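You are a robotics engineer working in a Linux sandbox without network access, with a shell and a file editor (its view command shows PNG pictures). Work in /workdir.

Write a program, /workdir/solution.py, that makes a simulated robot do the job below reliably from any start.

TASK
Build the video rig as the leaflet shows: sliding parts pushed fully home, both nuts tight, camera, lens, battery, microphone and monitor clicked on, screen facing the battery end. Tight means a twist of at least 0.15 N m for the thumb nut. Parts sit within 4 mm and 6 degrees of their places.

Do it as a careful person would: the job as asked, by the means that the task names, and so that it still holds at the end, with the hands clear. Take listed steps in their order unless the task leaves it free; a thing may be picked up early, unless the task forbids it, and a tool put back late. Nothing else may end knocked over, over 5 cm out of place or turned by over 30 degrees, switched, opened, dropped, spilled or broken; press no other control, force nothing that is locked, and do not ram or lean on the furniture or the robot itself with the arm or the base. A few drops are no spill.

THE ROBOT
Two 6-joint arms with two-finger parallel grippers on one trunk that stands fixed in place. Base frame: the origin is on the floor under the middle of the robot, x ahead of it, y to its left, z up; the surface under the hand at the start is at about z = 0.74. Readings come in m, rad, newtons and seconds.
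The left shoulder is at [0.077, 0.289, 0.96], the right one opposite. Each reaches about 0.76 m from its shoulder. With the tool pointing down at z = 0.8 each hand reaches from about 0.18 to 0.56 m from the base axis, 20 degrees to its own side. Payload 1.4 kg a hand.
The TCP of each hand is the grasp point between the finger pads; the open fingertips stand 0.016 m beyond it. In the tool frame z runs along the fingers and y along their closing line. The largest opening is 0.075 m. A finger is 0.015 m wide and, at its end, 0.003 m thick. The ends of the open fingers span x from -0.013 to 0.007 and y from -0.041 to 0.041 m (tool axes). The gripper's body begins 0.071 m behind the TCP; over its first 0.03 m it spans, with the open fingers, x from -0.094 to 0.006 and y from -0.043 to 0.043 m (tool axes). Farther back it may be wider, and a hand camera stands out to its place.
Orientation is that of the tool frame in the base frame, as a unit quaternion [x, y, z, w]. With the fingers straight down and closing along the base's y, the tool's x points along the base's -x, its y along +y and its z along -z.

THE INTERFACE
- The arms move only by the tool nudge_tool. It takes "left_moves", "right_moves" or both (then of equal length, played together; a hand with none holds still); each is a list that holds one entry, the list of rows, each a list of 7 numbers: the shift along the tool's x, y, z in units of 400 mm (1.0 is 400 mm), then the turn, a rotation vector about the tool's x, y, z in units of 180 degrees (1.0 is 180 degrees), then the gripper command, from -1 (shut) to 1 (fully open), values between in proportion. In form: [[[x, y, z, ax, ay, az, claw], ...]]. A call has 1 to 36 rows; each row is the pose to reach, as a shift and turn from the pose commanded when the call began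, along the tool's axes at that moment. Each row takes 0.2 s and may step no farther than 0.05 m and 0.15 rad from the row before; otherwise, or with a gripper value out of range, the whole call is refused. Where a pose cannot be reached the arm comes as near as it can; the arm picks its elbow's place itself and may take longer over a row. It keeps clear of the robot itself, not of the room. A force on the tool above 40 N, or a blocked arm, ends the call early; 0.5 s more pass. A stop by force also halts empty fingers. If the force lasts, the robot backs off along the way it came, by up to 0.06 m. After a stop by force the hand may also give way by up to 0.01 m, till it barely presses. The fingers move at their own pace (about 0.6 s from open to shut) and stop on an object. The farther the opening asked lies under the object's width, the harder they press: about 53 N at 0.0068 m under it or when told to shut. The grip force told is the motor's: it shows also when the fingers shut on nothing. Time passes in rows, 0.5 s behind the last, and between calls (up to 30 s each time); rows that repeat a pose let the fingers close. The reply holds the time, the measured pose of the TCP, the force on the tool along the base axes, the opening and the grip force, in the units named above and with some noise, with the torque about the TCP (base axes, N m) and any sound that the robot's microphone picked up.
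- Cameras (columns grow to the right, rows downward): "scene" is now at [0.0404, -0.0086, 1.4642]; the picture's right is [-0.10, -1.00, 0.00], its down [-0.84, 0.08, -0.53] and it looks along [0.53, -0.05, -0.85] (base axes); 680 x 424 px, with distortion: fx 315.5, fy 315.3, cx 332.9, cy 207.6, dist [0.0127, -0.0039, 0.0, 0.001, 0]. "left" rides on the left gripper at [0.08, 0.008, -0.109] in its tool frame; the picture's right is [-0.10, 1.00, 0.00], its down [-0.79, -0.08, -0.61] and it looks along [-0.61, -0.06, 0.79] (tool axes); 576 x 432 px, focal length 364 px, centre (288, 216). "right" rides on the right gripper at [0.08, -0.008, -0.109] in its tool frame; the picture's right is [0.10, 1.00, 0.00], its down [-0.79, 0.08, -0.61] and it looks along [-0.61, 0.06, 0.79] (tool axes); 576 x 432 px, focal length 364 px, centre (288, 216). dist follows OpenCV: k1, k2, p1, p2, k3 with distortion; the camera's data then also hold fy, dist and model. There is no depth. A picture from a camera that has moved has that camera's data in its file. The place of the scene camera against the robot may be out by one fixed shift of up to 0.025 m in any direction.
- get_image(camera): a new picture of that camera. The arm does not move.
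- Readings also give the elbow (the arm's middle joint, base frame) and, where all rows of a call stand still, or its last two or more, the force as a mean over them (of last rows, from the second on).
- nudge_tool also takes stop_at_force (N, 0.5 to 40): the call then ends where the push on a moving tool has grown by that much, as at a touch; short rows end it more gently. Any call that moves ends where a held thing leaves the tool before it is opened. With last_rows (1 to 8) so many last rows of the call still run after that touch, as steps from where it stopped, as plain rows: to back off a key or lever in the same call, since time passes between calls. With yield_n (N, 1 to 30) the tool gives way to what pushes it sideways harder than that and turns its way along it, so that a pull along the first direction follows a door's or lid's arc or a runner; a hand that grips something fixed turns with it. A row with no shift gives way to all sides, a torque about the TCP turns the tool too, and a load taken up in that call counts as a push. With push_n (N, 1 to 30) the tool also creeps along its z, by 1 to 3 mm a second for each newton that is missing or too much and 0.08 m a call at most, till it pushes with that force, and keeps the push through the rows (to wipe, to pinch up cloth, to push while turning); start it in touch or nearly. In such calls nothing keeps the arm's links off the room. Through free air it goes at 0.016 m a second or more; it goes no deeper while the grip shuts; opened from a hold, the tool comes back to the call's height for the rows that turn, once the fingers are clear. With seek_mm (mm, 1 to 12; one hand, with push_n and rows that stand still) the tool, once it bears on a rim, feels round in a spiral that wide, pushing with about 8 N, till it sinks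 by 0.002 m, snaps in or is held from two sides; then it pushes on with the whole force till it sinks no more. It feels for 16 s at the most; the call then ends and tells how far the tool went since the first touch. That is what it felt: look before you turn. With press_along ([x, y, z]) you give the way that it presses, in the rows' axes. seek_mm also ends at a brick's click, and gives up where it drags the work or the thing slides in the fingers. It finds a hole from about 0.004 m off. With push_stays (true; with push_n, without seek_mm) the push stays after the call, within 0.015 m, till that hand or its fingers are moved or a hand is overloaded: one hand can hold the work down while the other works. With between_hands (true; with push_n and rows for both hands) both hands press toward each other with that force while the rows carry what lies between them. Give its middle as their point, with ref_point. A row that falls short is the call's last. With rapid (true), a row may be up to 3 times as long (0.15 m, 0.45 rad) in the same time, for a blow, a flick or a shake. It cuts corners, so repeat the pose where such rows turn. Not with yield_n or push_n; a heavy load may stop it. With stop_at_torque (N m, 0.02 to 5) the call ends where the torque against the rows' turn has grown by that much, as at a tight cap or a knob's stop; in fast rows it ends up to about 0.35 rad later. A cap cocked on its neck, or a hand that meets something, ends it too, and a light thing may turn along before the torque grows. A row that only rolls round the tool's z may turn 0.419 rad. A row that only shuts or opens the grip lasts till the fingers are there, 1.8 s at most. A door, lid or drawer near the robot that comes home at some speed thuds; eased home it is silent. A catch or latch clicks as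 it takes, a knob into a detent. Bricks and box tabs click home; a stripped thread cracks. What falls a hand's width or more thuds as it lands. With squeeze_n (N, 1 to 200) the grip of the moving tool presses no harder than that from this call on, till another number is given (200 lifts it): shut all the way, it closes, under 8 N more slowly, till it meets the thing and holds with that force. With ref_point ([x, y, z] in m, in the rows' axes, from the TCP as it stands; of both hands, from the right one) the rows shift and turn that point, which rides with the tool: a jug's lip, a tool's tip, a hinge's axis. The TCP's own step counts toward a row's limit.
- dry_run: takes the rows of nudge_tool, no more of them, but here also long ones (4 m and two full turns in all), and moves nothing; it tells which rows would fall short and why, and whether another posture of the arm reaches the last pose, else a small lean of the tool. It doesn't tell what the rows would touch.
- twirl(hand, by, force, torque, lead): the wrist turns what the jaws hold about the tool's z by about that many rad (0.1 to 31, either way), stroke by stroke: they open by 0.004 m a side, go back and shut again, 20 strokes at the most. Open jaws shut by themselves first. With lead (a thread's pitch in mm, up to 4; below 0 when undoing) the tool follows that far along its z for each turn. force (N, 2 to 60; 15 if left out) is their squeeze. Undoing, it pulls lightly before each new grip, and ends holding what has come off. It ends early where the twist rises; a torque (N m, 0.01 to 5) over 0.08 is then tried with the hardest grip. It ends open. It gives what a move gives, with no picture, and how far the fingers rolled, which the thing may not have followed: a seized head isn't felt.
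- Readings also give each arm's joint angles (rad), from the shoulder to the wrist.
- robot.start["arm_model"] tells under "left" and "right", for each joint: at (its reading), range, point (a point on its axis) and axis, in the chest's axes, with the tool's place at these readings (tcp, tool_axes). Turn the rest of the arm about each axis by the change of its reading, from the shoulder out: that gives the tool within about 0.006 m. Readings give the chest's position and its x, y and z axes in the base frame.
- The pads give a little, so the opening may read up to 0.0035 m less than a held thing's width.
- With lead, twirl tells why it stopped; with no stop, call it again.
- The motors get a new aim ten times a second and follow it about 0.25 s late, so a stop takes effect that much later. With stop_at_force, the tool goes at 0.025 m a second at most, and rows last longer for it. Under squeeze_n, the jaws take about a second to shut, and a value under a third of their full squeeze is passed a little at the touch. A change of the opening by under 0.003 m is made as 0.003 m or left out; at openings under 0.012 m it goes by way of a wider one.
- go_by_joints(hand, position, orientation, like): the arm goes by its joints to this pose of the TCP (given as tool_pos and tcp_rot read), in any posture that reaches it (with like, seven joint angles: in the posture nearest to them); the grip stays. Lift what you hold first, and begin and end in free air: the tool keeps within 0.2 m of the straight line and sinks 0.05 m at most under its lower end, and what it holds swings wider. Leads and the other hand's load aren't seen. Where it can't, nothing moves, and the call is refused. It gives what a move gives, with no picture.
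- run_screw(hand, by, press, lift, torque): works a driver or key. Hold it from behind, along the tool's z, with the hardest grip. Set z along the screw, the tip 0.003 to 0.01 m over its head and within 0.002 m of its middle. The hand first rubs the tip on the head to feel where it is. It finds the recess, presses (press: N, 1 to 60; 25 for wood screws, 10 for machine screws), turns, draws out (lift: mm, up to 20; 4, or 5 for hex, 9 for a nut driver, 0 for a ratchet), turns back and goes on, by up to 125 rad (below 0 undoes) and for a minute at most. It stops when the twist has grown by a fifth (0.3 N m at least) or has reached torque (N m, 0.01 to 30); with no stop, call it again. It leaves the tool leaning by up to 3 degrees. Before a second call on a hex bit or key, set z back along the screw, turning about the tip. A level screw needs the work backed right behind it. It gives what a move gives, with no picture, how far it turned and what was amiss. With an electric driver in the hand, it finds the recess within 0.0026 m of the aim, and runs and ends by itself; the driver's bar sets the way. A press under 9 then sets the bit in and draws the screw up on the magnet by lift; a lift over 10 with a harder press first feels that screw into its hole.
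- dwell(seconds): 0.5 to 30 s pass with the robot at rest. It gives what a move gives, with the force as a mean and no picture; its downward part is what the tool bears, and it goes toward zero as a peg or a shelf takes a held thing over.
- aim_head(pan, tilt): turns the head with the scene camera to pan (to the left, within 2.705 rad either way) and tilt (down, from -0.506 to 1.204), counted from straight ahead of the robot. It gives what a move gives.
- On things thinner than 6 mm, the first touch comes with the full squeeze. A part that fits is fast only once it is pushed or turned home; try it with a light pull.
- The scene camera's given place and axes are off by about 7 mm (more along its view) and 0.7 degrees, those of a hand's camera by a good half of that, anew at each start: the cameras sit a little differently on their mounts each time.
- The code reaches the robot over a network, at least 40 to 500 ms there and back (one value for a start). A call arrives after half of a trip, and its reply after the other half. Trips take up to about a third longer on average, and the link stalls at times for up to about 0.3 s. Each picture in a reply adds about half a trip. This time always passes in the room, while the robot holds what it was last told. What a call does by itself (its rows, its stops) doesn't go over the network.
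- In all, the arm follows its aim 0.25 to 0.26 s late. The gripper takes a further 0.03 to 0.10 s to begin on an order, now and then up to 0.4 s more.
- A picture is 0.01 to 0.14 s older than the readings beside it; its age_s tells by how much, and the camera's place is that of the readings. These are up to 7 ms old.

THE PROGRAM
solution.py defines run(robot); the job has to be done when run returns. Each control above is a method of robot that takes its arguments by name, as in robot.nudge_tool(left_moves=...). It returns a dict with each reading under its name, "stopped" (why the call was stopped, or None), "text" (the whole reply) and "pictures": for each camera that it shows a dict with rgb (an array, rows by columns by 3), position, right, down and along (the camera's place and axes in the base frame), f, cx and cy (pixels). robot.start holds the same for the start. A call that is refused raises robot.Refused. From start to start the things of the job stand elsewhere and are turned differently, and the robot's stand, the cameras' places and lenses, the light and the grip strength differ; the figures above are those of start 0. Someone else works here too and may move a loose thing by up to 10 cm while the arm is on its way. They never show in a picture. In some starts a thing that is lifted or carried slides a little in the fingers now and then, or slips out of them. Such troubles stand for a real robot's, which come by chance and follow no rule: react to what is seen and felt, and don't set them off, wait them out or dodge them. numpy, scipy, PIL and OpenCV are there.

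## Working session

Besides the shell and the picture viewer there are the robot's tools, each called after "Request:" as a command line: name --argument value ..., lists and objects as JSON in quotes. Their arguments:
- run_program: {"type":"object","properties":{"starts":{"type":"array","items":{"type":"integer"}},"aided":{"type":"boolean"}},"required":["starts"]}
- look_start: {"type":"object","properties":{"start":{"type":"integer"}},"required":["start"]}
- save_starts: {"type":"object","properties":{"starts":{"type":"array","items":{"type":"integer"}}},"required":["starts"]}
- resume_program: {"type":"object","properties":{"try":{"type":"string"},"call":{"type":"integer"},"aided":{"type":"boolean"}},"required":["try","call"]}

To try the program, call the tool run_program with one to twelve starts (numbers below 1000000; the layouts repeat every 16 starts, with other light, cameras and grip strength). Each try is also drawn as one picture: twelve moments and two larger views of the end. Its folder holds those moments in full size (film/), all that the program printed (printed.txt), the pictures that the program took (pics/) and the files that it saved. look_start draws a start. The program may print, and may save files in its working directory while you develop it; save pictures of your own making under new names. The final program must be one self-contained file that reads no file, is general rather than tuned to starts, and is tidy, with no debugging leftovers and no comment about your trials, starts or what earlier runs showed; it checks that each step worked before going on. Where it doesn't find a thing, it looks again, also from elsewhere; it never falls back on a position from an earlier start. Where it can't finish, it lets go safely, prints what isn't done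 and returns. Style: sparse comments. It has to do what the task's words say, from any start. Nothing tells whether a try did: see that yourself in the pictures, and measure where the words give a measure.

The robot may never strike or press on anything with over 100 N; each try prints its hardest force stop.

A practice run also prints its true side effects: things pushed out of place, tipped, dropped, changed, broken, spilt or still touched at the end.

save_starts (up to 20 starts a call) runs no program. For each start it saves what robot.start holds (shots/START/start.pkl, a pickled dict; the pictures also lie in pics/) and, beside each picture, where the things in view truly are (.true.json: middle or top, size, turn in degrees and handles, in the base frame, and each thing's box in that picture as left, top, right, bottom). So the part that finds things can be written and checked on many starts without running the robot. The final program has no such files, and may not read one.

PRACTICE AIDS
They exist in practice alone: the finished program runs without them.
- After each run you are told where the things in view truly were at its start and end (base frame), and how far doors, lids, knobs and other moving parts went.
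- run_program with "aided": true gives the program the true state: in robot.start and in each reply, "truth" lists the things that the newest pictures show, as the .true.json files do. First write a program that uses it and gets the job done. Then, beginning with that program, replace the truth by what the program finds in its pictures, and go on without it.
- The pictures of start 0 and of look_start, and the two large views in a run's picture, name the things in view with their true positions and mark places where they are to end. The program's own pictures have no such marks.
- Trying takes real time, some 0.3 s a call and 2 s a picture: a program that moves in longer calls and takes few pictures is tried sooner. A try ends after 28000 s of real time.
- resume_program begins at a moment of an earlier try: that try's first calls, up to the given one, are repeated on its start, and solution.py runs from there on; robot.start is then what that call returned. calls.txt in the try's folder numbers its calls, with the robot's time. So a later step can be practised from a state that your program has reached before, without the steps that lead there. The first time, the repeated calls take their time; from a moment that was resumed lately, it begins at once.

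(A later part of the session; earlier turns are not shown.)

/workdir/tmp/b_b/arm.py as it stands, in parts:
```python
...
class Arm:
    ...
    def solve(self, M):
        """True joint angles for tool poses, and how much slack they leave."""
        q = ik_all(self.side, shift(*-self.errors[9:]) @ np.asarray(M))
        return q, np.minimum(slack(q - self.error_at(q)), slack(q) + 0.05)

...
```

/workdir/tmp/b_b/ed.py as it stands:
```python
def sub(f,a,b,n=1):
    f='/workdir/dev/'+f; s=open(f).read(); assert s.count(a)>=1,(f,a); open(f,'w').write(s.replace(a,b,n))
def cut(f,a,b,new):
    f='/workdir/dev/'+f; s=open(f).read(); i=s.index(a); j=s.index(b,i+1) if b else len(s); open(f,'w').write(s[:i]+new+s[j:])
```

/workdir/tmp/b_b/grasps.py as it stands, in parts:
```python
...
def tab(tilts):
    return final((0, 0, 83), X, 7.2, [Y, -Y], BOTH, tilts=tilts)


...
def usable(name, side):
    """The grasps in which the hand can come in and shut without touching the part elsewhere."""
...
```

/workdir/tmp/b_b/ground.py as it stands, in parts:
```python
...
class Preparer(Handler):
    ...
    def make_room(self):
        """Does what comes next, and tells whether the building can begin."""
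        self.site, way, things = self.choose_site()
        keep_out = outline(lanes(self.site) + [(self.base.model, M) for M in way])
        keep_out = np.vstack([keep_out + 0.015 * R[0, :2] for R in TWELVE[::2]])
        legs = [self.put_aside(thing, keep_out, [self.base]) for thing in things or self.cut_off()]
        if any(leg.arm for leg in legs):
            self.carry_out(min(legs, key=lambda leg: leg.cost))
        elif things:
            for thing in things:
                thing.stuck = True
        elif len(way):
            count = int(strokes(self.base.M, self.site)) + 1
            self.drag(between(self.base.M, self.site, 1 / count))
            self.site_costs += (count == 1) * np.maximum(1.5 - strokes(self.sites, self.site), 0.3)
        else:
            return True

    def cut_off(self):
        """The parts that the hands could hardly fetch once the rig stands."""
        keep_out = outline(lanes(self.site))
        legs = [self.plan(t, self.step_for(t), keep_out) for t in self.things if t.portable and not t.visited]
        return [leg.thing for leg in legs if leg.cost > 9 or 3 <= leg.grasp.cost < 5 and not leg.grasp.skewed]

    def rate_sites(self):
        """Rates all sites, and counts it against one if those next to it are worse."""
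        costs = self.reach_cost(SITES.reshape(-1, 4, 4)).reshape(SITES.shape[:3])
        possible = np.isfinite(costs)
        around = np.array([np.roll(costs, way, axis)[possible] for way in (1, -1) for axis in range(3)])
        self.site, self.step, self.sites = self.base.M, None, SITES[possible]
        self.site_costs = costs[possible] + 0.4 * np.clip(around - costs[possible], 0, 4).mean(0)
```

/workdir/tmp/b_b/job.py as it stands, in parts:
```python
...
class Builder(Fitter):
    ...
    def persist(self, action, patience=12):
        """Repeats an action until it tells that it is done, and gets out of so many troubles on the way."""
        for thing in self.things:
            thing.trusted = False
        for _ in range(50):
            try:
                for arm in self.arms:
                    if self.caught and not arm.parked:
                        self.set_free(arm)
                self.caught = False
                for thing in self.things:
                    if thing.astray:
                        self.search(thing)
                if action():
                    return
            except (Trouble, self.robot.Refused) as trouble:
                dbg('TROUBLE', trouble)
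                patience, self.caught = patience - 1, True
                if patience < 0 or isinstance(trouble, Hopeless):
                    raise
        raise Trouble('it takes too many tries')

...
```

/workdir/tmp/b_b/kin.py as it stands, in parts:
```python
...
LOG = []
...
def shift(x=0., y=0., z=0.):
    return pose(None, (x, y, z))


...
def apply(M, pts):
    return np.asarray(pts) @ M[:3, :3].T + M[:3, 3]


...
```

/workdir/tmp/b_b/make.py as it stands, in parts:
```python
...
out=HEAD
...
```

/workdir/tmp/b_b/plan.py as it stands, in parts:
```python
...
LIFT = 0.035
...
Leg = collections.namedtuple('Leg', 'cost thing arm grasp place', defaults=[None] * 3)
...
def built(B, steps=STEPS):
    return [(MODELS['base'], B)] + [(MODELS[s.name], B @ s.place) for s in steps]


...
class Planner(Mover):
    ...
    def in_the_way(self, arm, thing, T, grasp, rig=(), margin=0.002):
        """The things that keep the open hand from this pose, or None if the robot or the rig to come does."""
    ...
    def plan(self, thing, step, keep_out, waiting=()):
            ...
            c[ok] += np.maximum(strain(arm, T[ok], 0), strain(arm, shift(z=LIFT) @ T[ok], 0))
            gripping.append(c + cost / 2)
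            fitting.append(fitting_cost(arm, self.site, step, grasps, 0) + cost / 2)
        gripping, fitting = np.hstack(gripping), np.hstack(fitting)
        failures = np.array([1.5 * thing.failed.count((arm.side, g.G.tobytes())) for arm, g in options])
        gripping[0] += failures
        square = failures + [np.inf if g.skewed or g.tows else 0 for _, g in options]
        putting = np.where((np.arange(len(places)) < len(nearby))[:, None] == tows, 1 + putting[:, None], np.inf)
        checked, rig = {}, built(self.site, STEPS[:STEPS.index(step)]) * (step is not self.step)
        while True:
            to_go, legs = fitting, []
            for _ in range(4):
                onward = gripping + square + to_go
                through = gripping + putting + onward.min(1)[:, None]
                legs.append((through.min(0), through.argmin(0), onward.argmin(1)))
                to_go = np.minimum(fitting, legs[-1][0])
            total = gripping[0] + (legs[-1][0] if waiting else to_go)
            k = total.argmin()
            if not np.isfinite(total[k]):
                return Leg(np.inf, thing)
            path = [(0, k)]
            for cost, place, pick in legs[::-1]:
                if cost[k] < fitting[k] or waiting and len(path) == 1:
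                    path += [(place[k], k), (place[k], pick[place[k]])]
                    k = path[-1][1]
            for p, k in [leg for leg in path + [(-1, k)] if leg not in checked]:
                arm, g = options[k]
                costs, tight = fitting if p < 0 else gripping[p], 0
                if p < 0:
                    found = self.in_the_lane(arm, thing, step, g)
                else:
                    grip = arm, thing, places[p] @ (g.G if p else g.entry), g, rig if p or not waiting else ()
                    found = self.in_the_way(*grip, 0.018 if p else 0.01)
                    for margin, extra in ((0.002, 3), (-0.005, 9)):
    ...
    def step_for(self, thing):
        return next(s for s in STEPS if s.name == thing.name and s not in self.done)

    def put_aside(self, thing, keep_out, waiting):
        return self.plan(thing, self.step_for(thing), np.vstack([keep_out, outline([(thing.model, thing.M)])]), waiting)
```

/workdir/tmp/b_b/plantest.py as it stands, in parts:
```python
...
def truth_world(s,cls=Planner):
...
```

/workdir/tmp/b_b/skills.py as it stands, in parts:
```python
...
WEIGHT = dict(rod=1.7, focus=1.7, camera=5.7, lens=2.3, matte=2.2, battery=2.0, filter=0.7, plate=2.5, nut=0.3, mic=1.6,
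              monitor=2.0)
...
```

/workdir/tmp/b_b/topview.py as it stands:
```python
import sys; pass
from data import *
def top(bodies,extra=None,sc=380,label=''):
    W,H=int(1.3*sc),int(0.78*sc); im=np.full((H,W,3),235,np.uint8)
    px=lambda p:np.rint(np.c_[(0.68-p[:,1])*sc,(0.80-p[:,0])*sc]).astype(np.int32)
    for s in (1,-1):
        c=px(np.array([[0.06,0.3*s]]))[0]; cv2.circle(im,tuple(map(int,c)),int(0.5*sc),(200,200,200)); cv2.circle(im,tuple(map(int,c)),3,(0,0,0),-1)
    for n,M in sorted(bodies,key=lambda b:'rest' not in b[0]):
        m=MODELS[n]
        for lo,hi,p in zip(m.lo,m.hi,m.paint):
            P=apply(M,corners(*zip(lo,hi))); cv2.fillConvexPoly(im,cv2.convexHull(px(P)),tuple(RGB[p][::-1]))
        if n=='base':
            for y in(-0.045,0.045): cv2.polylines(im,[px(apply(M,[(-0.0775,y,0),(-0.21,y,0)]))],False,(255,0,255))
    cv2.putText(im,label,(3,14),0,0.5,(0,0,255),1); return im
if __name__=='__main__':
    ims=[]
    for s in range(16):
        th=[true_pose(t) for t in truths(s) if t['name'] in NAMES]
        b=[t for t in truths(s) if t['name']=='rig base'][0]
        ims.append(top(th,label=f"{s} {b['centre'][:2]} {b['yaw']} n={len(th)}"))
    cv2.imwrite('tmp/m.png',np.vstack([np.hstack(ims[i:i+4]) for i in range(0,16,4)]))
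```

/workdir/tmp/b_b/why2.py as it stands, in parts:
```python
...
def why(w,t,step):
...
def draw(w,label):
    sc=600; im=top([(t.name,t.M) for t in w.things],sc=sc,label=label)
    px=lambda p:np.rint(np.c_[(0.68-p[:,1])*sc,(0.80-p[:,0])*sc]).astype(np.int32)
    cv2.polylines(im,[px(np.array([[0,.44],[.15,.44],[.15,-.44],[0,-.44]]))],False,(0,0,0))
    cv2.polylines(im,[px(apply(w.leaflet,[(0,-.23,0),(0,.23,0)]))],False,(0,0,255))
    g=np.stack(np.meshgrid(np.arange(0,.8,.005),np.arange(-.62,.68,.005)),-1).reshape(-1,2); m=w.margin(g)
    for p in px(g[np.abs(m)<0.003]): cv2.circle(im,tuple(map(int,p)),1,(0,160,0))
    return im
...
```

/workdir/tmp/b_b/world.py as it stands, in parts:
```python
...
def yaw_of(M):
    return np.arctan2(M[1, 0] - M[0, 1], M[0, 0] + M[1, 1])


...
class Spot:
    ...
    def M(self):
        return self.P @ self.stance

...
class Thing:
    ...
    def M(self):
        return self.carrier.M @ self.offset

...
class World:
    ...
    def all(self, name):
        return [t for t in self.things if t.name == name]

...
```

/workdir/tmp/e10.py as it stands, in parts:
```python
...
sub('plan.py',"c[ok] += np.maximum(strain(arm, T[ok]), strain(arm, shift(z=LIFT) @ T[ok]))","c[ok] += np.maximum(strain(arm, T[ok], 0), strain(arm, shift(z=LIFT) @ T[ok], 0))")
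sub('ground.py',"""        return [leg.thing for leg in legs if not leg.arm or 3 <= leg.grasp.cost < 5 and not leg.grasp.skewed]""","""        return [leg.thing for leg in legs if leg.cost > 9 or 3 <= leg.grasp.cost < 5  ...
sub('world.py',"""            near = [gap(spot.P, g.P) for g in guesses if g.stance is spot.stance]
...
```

```bash
cd /workdir/dev; export OMP_NUM_THREADS=1 OPENBLAS_NUM_THREADS=1; cat ../tmp/b_b/out_*.txt | grep -A1 -E "^(2004|2014|5014|4004|5000|6013|6014|6015) " | cut -c1-220; tail -n3 ../tmp/b_b/out_6013.txt; cat > ../tmp/g1.py <<'E'
import sys; sys.path.insert(0,'/workdir/dev')
from why2 import *
for s in (0,1000,2000,3000,4000,5000,6000,7000,8000,9000):
    w=truth_world(s,T); t=w.all('filter')[0]; out=[]
    arm=w.arms[0]
    for tilt in range(-72,73,6):
        for g in tab([tilt]):
            T_=t.M@g.entry
            r=arm.solve(np.array([T_,shift(z=LIFT)@T_]))[1]
            if r.min()>-0.05: out.append((tilt,r.round(2).tolist(),w.in_the_way(arm,t,T_,g)))
    print(s,(t.centre*1000).round(),round(np.degrees(yaw_of(t.M))),sorted({str(o) for o in out if o[0]>0}))
print([ (round(np.degrees(np.arccos(-g.entry[2,2])))) for g in usable('filter','left') if g.skewed][::16])
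E
python ../tmp/g1.py
```

```text
2004 [[381, 78, -85], [375, -13, -89]] [6.]->[0.8] 39s >bat >mon D D >len 
    rod:l0.0 rod:l0.0 foc:ll0.0 cam:rrr0.0 len:l0.0 mat:l0.0 bat:rr0.2 fil:l0.3 pla:r0.2 nut:l0.0 nut:l0.0 mic:rr0.3 mon:rrr0.2 l0.6 l0.7 l3.5 l0.2 [19, 19]
2014 [[387, 82, -89], [375, 13, -97]] [5.5]->[0.5] 29s >foc >bat >len D D 
    rod:l0.0 rod:l3.0 foc:l0.0 cam:rrr0.0 len:l0.0 mat:l0.2 bat:ll0.0 fil:l0.1 pla:r0.4 nut:rl0.0 nut:rr0.0 mic:rrr0.3 mon:rrr0.0 l0.7 l0.7 NOfocus l0.2 [19, 19]
5014 [[381, 84, -89], [358, 20, -95]] [5.6]->[0.7] 25s >foc >bat >len D D 
    rod:l0.0 rod:ll0.0 foc:l0.0 cam:rrr0.1 len:ll0.0 mat:l0.2 bat:ll0.0 fil:l0.0 pla:r0.5 nut:rl0.0 nut:rr0.0 mic:rrr0.3 mon:lll0.2 l0.7 l0.7 r3.3 l0.2 [19, 19]
4004 [[380, 80, -85], [380, -1, -89]] [5.8]->[0.9] 14s >bat D D 
    rod:l0.0 rod:l0.0 foc:ll0.0 cam:rrr0.0 len:ll0.0 mat:l0.0 bat:rr0.2 fil:l0.4 pla:r0.2 nut:l0.0 nut:r0.0 mic:rr0.3 mon:rrrr0.2 l0.7 l0.7 r3.4 l0.2 [19, 19]
5000 [[542, 84, -150], [444, -66, -38]] [inf]->[6.3] 31s >len >mic >cam D D D D D >nut >pla >cam 
    rod:l0.0 rod:l0.0 foc:ll0.0 cam:r0.0 len:l0.0 mat:l0.4 bat:rrr0.0 fil:l*3.6 pla:l1.0 nut:r0.0 nut:r0.0 mic:rr0.1 mon:rrr0.2 l0.6 r0.7 l3.3 r0.2 [19, 19]
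--
6013 [[430, 79, 23], [389, -85, -98]] [13.4]->[0.4] 31s D D D D D D 
    rod:l0.0 rod:l0.0 foc:l0.0 cam:rrr0.0 len:l0.0 mat:ll0.0 bat:rrr0.2 fil:l0.2 pla:rr0.0 nut:r0.0 nut:lr0.0 mic:rrr0.2 mon:rrr0.1 l0.7 l0.7 r3.3 l0.2 [19, 19]
6014 [[386, 90, -89], [346, 20, -104]] [5.7]->[0.5] 23s >foc >bat >len D D 
    rod:l0.0 rod:l0.0 foc:l0.0 cam:rrr0.0 len:l0.0 mat:l0.4 bat:ll0.0 fil:l0.1 pla:r0.5 nut:r0.7 nut:rr0.0 mic:rrr0.3 mon:rrr0.0 l0.7 l0.7 NOfocus l0.2 [19, 19]
6015 [[444, 121, 162], [363, -1, -118]] [inf]->[0.7] 44s >len >cam D D D D 
    rod:l0.0 rod:l0.0 foc:l0.2 cam:rll0.0 len:l0.0 mat:l0.2 bat:rrl0.0 fil:l0.2 pla:r0.2 nut:ll0.0 nut:r0.1 mic:rr0.3 mon:rrr0.0 l0.7 l0.7 NOfocus l0.2 [19, 19]
    rod:l0.0 rod:l0.0 foc:l0.0 cam:rrr0.0 len:l0.0 mat:l0.4 bat:ll0.0 fil:l0.1 pla:r0.5 nut:r0.7 nut:rr0.0 mic:rrr0.3 mon:rrr0.0 l0.7 l0.7 NOfocus l0.2 [19, 19]
6015 [[444, 121, 162], [363, -1, -118]] [inf]->[0.7] 44s >len >cam D D D D 
    rod:l0.0 rod:l0.0 foc:l0.2 cam:rll0.0 len:l0.0 mat:l0.2 bat:rrl0.0 fil:l0.2 pla:r0.2 nut:ll0.0 nut:r0.1 mic:rr0.3 mon:rrr0.0 l0.7 l0.7 NOfocus l0.2 [19, 19]
0 [669. 473. 795.] -90 ['(42, [0.24, 0.19], [])', '(48, [0.36, 0.33], [])', '(54, [0.45, 0.43], [])', '(60, [0.52, 0.5], [])', '(66, [0.57, 0.56], [])', '(72, [0.61, 0.61], [])']
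1000 [670. 474. 795.] -90 ['(42, [0.18, 0.12], [])', '(48, [0.31, 0.28], [])', '(54, [0.4, 0.38], [])', '(60, [0.48, 0.46], [])', '(66, [0.53, 0.53], [])', '(72, [0.57, 0.57], [])']
2000 [678. 466. 795.] -91 ['(42, [0.26, 0.21], [])', '(48, [0.37, 0.34], [])', '(54, [0.46, 0.44], [])', '(60, [0.53, 0.51], [])', '(66, [0.58, 0.57], [])', '(72, [0.62, 0.62], [])']
3000 [676. 471. 795.] -90 ['(42, [0.19, 0.14], [])', '(48, [0.33, 0.29], [])', '(54, [0.42, 0.4], [])', '(60, [0.49, 0.48], [])', '(66, [0.55, 0.54], [])', '(72, [0.59, 0.59], [])']
4000 [673. 468. 795.] -90 ['(42, [0.24, 0.19], [])', '(48, [0.36, 0.33], [])', '(54, [0.44, 0.42], [])', '(60, [0.51, 0.5], [])', '(66, [0.57, 0.56], [])', '(72, [0.61, 0.61], [])']
5000 [670. 465. 795.] -90 ['(42, [0.2, 0.15], [])', '(48, [0.33, 0.3], [])', '(54, [0.42, 0.4], [])', '(60, [0.5, 0.48], [])', '(66, [0.55, 0.54], [])', '(72, [0.59, 0.59], [])']
6000 [667. 471. 795.] -90 ['(36, [0.1, -0.01], None)', '(42, [0.27, 0.23], [])', '(48, [0.38, 0.35], [])', '(54, [0.46, 0.44], [])', '(60, [0.53, 0.52], [])', '(66, [0.58, 0.58], [])', '(72, [0.62, 0.62], [])']
7000 [668. 468. 795.] -90 ['(42, [0.23, 0.18], [])', '(48, [0.35, 0.32], [])', '(54, [0.43, 0.41], [])', '(60, [0.5, 0.49], [])', '(66, [0.56, 0.55], [])', '(72, [0.6, 0.6], [])']
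8000 [670. 469. 795.] -90 ['(42, [0.22, 0.18], [])', '(48, [0.34, 0.31], [])', '(54, [0.43, 0.41], [])', '(60, [0.5, 0.49], [])', '(66, [0.56, 0.55], [])', '(72, [0.6, 0.6], [])']
9000 [676. 465. 795.] -91 ['(42, [0.2, 0.15], [])', '(48, [0.33, 0.3], [])', '(54, [0.43, 0.4], [])', '(60, [0.5, 0.48], [])', '(66, [0.56, 0.55], [])', '(72, [0.6, 0.59], [])']
[60, 54, 48, 42, 36, 30, 24, 18, 12, 6, 0, 6, 12, 18, 30, 36, 42, 48, 54, 60]
```

```bash
cd /workdir/dev; export OMP_NUM_THREADS=1 OPENBLAS_NUM_THREADS=1; cat > room.py <<'E'
# trace make_room offline: python room.py out.png N
from why2 import *
kin.LOG[:]=[sys.stdout]
class U(T):
    def carry_out(s,leg,finish=None): print('   move',leg.thing.name,round(leg.cost,1),(leg.thing.centre*1000).round(),(apply(leg.place,leg.thing.model.centre)*1000).round()); super().carry_out(leg)
w=truth_world(int(sys.argv[2]),U); w.rate_sites(); ims=[draw(w,'start')]
for _ in range(30):
    st=[t.name for t in w.things if t.stuck]
    if w.make_room(): break
    if st!=[t.name for t in w.things if t.stuck]:
        print('STUCK',[t.name for t in w.things if t.stuck]); ims.append(draw(w,'stuck'))
        for t in w.things:
            if t.stuck and t.name not in st: why(w,t,w.step_for(t))
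ims.append(draw(w,'end'))
while len(ims)%2: ims.append(0*ims[0])
cv2.imwrite(sys.argv[1],np.vstack([np.hstack(ims[i:i+2]) for i in range(0,len(ims),2)]))
E
python room.py ../tmp/m.png 6000 | cut -c1-330
```

```text
site 11.5 inf [ 537.   90. -150.] [ 440. -100.  -40.] ['camera', 'mic']
   move mic 2.9 [ 458. -152.  755.] [ 460. -310.  768.]
site 10.3 inf [ 537.   90. -150.] [ 440. -100.  -40.] ['camera']
STUCK ['camera']
  camera [351.4 -18.8 769. ] 102 [0. 1. 0.] 0 {"l ['lens']": 2, 'l []': 14, 'l reach': 26, 'l None': 2, 'r reach': 20, 'r None': 2, 'r []': 22, 'r fit []': 2} [-0.03, -0.01] places 257 [(39, -23), (39, 47), (43, 54), (48, 20), (51, 53), (52, -23)]
site 43.1 inf [ 537.   90. -150.] [ 460. -160.   30.] ['mic']
   move mic 1.5 [ 461. -313.  768.] [ 540. -370.  768.]
site 41.9 inf [ 537.   90. -150.] [ 460. -160.   30.] []
   move nut 1.5 [655. -47. 748.] [ 440. -350.  748.]
site 41.9 inf [ 537.   90. -150.] [ 460. -160.   30.] []
site 39.3 inf [ 525.   56. -170.] [ 460. -180.   10.] []
site 38.8 inf [510.  29. 170.] [ 460. -180.   10.] []
site 38.7 inf [501.  -1. 142.] [ 460. -200.   10.] []
site 28.5 inf [499. -35. 119.] [ 440. -140.   20.] []
site 28.0 inf [481. -64.  96.] [ 440. -140.   20.] []
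site 27.4 83.2 [464. -91.  70.] [ 440. -140.   20.] []
site 26.8 48.7 [ 447. -109.   42.] [ 440. -140.   20.] []
site 20.4 20.4 [ 438. -138.   18.] [ 438. -138.   18.] []
```

View /workdir/tmp/m.png

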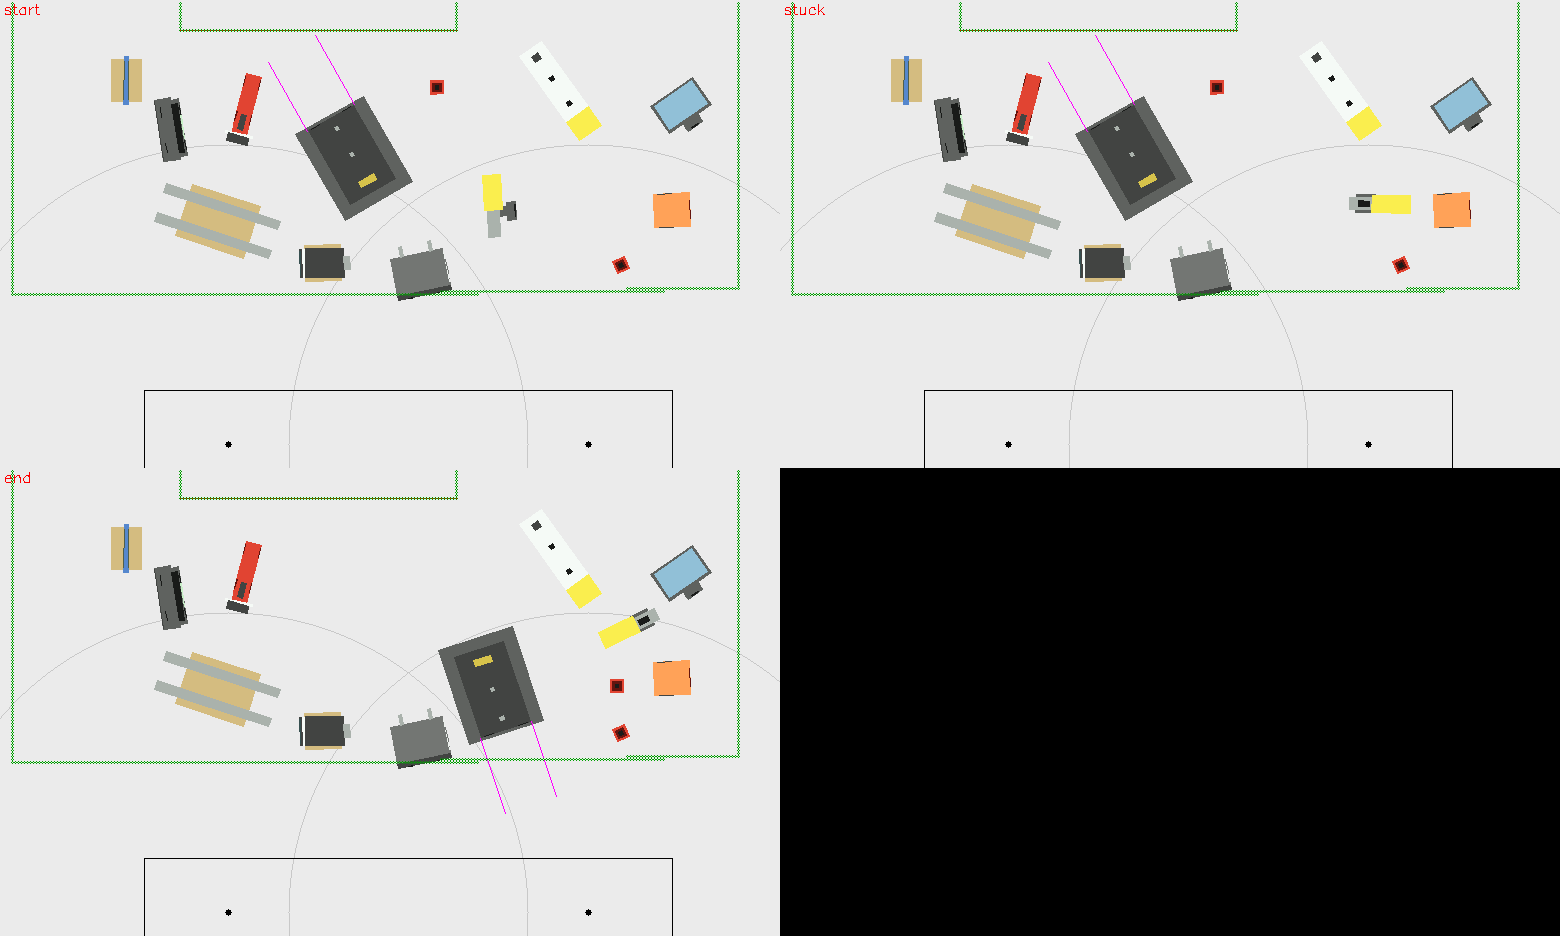

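```bash
cd /workdir/dev; export OMP_NUM_THREADS=1 OPENBLAS_NUM_THREADS=1; grep -n "stuck" *.py | grep -v "^build\|^room" | cut -c1-170; grep -n "margin, extra" plan.py
cat > ../tmp/e11.py <<'E'
import sys; sys.path.insert(0,'/workdir/dev')
from ed import sub
sub('plan.py',"""            if not np.isfinite(total[k]):
                return Leg(np.inf, thing)
""","""            if not np.isfinite(total[k]):
                if not waiting or anywhere:
                    return Leg(np.inf, thing)
                # There may be more room later, so any place will do for now.
                anywhere, fitting = True, np.full(len(options), 10.0)
                checked.update({(-1, k): [] for k in range(len(options))})
                continue
""")
sub('plan.py',"""        checked, rig = {}, built(""","""        checked, anywhere, rig = {}, False, built(""")
sub('ground.py',"""        legs = [self.put_aside(thing, keep_out, [self.base]) for thing in things or self.cut_off()]
        if any(leg.arm for leg in legs):
            self.carry_out(min(legs, key=lambda leg: leg.cost))
        elif things:
            for thing in things:
                thing.stuck = True
        elif len(way):
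""","""        for thing in sorted(things or self.cut_off(), key=lambda t: -WEIGHT[t.name]):
            leg = self.put_aside(thing, keep_out, [self.base])
            if leg.arm:
                return self.carry_out(leg)
        if things:
            for thing in things:
                thing.stuck = True
        elif len(way):
""")
sub('job.py',"""        for thing in self.things:
            thing.trusted = False
""","""        for thing in self.things:
            thing.trusted = thing.stuck = False
""")
E
python ../tmp/e11.py; python room.py ../tmp/m.png 6000 | cut -c1-230; python sitetest.py 6000 7000 | cut -c1-230
```

```text
ground.py:140:                thing.stuck = True
world.py:91:        self.astray = self.elusive = self.trusted = self.stuck = self.fast = False
world.py:119:        return self.loose and self.name not in CRADLED and not cradled and not self.stuck
189:                    for margin, extra in ((0.002, 3), (-0.005, 9)):
site 11.5 inf [ 537.   90. -150.] [ 440. -100.  -40.] ['camera', 'mic']
   move camera 4.1 [351. -19. 769.] [ 460. -310.  785.]
site 10.3 inf [ 537.   90. -150.] [ 440. -100.  -40.] ['mic']
   move mic 3.1 [ 458. -152.  755.] [430. 540. 768.]
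site 9.1 inf [ 537.   90. -150.] [ 440. -100.  -40.] []
site 8.6 inf [ 517.   62. -132.] [ 440. -100.  -40.] []
site 8.0 inf [ 499.   27. -111.] [ 440. -100.  -40.] []
site 7.5 inf [477.  -3. -91.] [ 440. -100.  -40.] []
site 7.1 inf [463. -35. -79.] [ 440. -100.  -40.] []
site 6.6 inf [457. -69. -60.] [ 440. -100.  -40.] []
site 7.6 inf [ 437. -103.  -38.] [ 440. -100.  -40.] []
site 8.7 inf [ 437. -101.  -41.] [ 460. -120.  -40.] []
site 4.6 4.6 [ 455. -113.  -43.] [ 455. -113.  -43.] []
6000 [[537, 90, -150], [455, -113, -43]] [inf]->[4.6] 32s >cam >mic D D D D D D D D 
    rod:l0.0 rod:l0.0 foc:ll0.0 cam:rr0.0 len:l0.0 mat:l0.4 bat:rr0.0 fil:l*3.3 pla:rr0.0 nut:r0.0 nut:rr0.0 mic:l0.3 mon:rrr0.2 r0.7 r0.6 NOfocus r0.2 [19, 19]
7000 [[539, 88, -150], [445, -107, -37]] [inf]->[4.8] 18s >cam >mic >nut >cam D D D D D D 
    rod:l0.0 rod:l0.0 foc:ll0.0 cam:rr0.0 len:l0.0 mat:l0.9 bat:rr0.0 fil:l*3.0 pla:rr0.0 nut:r0.0 nut:r0.0 mic:lr0.1 mon:rrr0.2 r0.7 r0.7 l3.4 r0.2 [19, 19]
```

```bash
cd /workdir/dev; export OMP_NUM_THREADS=1 OPENBLAS_NUM_THREADS=1; (timeout 400 python stub.py 0 1 0.0 2>&1 | tail -4 | cut -c1-200) & (timeout 400 python stub.py 14 2 0.02 2>&1 | tail -4 | cut -c1-200); wait; python make.py debug; cp ../tmp/built.py ../solution.py
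```

```text
STOPPED the nut is not fast
0 calls 3328 done 9 unsure [] 61
STOPPED the right arm was stopped
14 calls 1285 done 9 unsure [] 134
unused ['__getattr__', 'run']
twice {'CLASSES', 'AGREES', 'PAINT'}
undefined set()
2974 lines; over 120: 14
```

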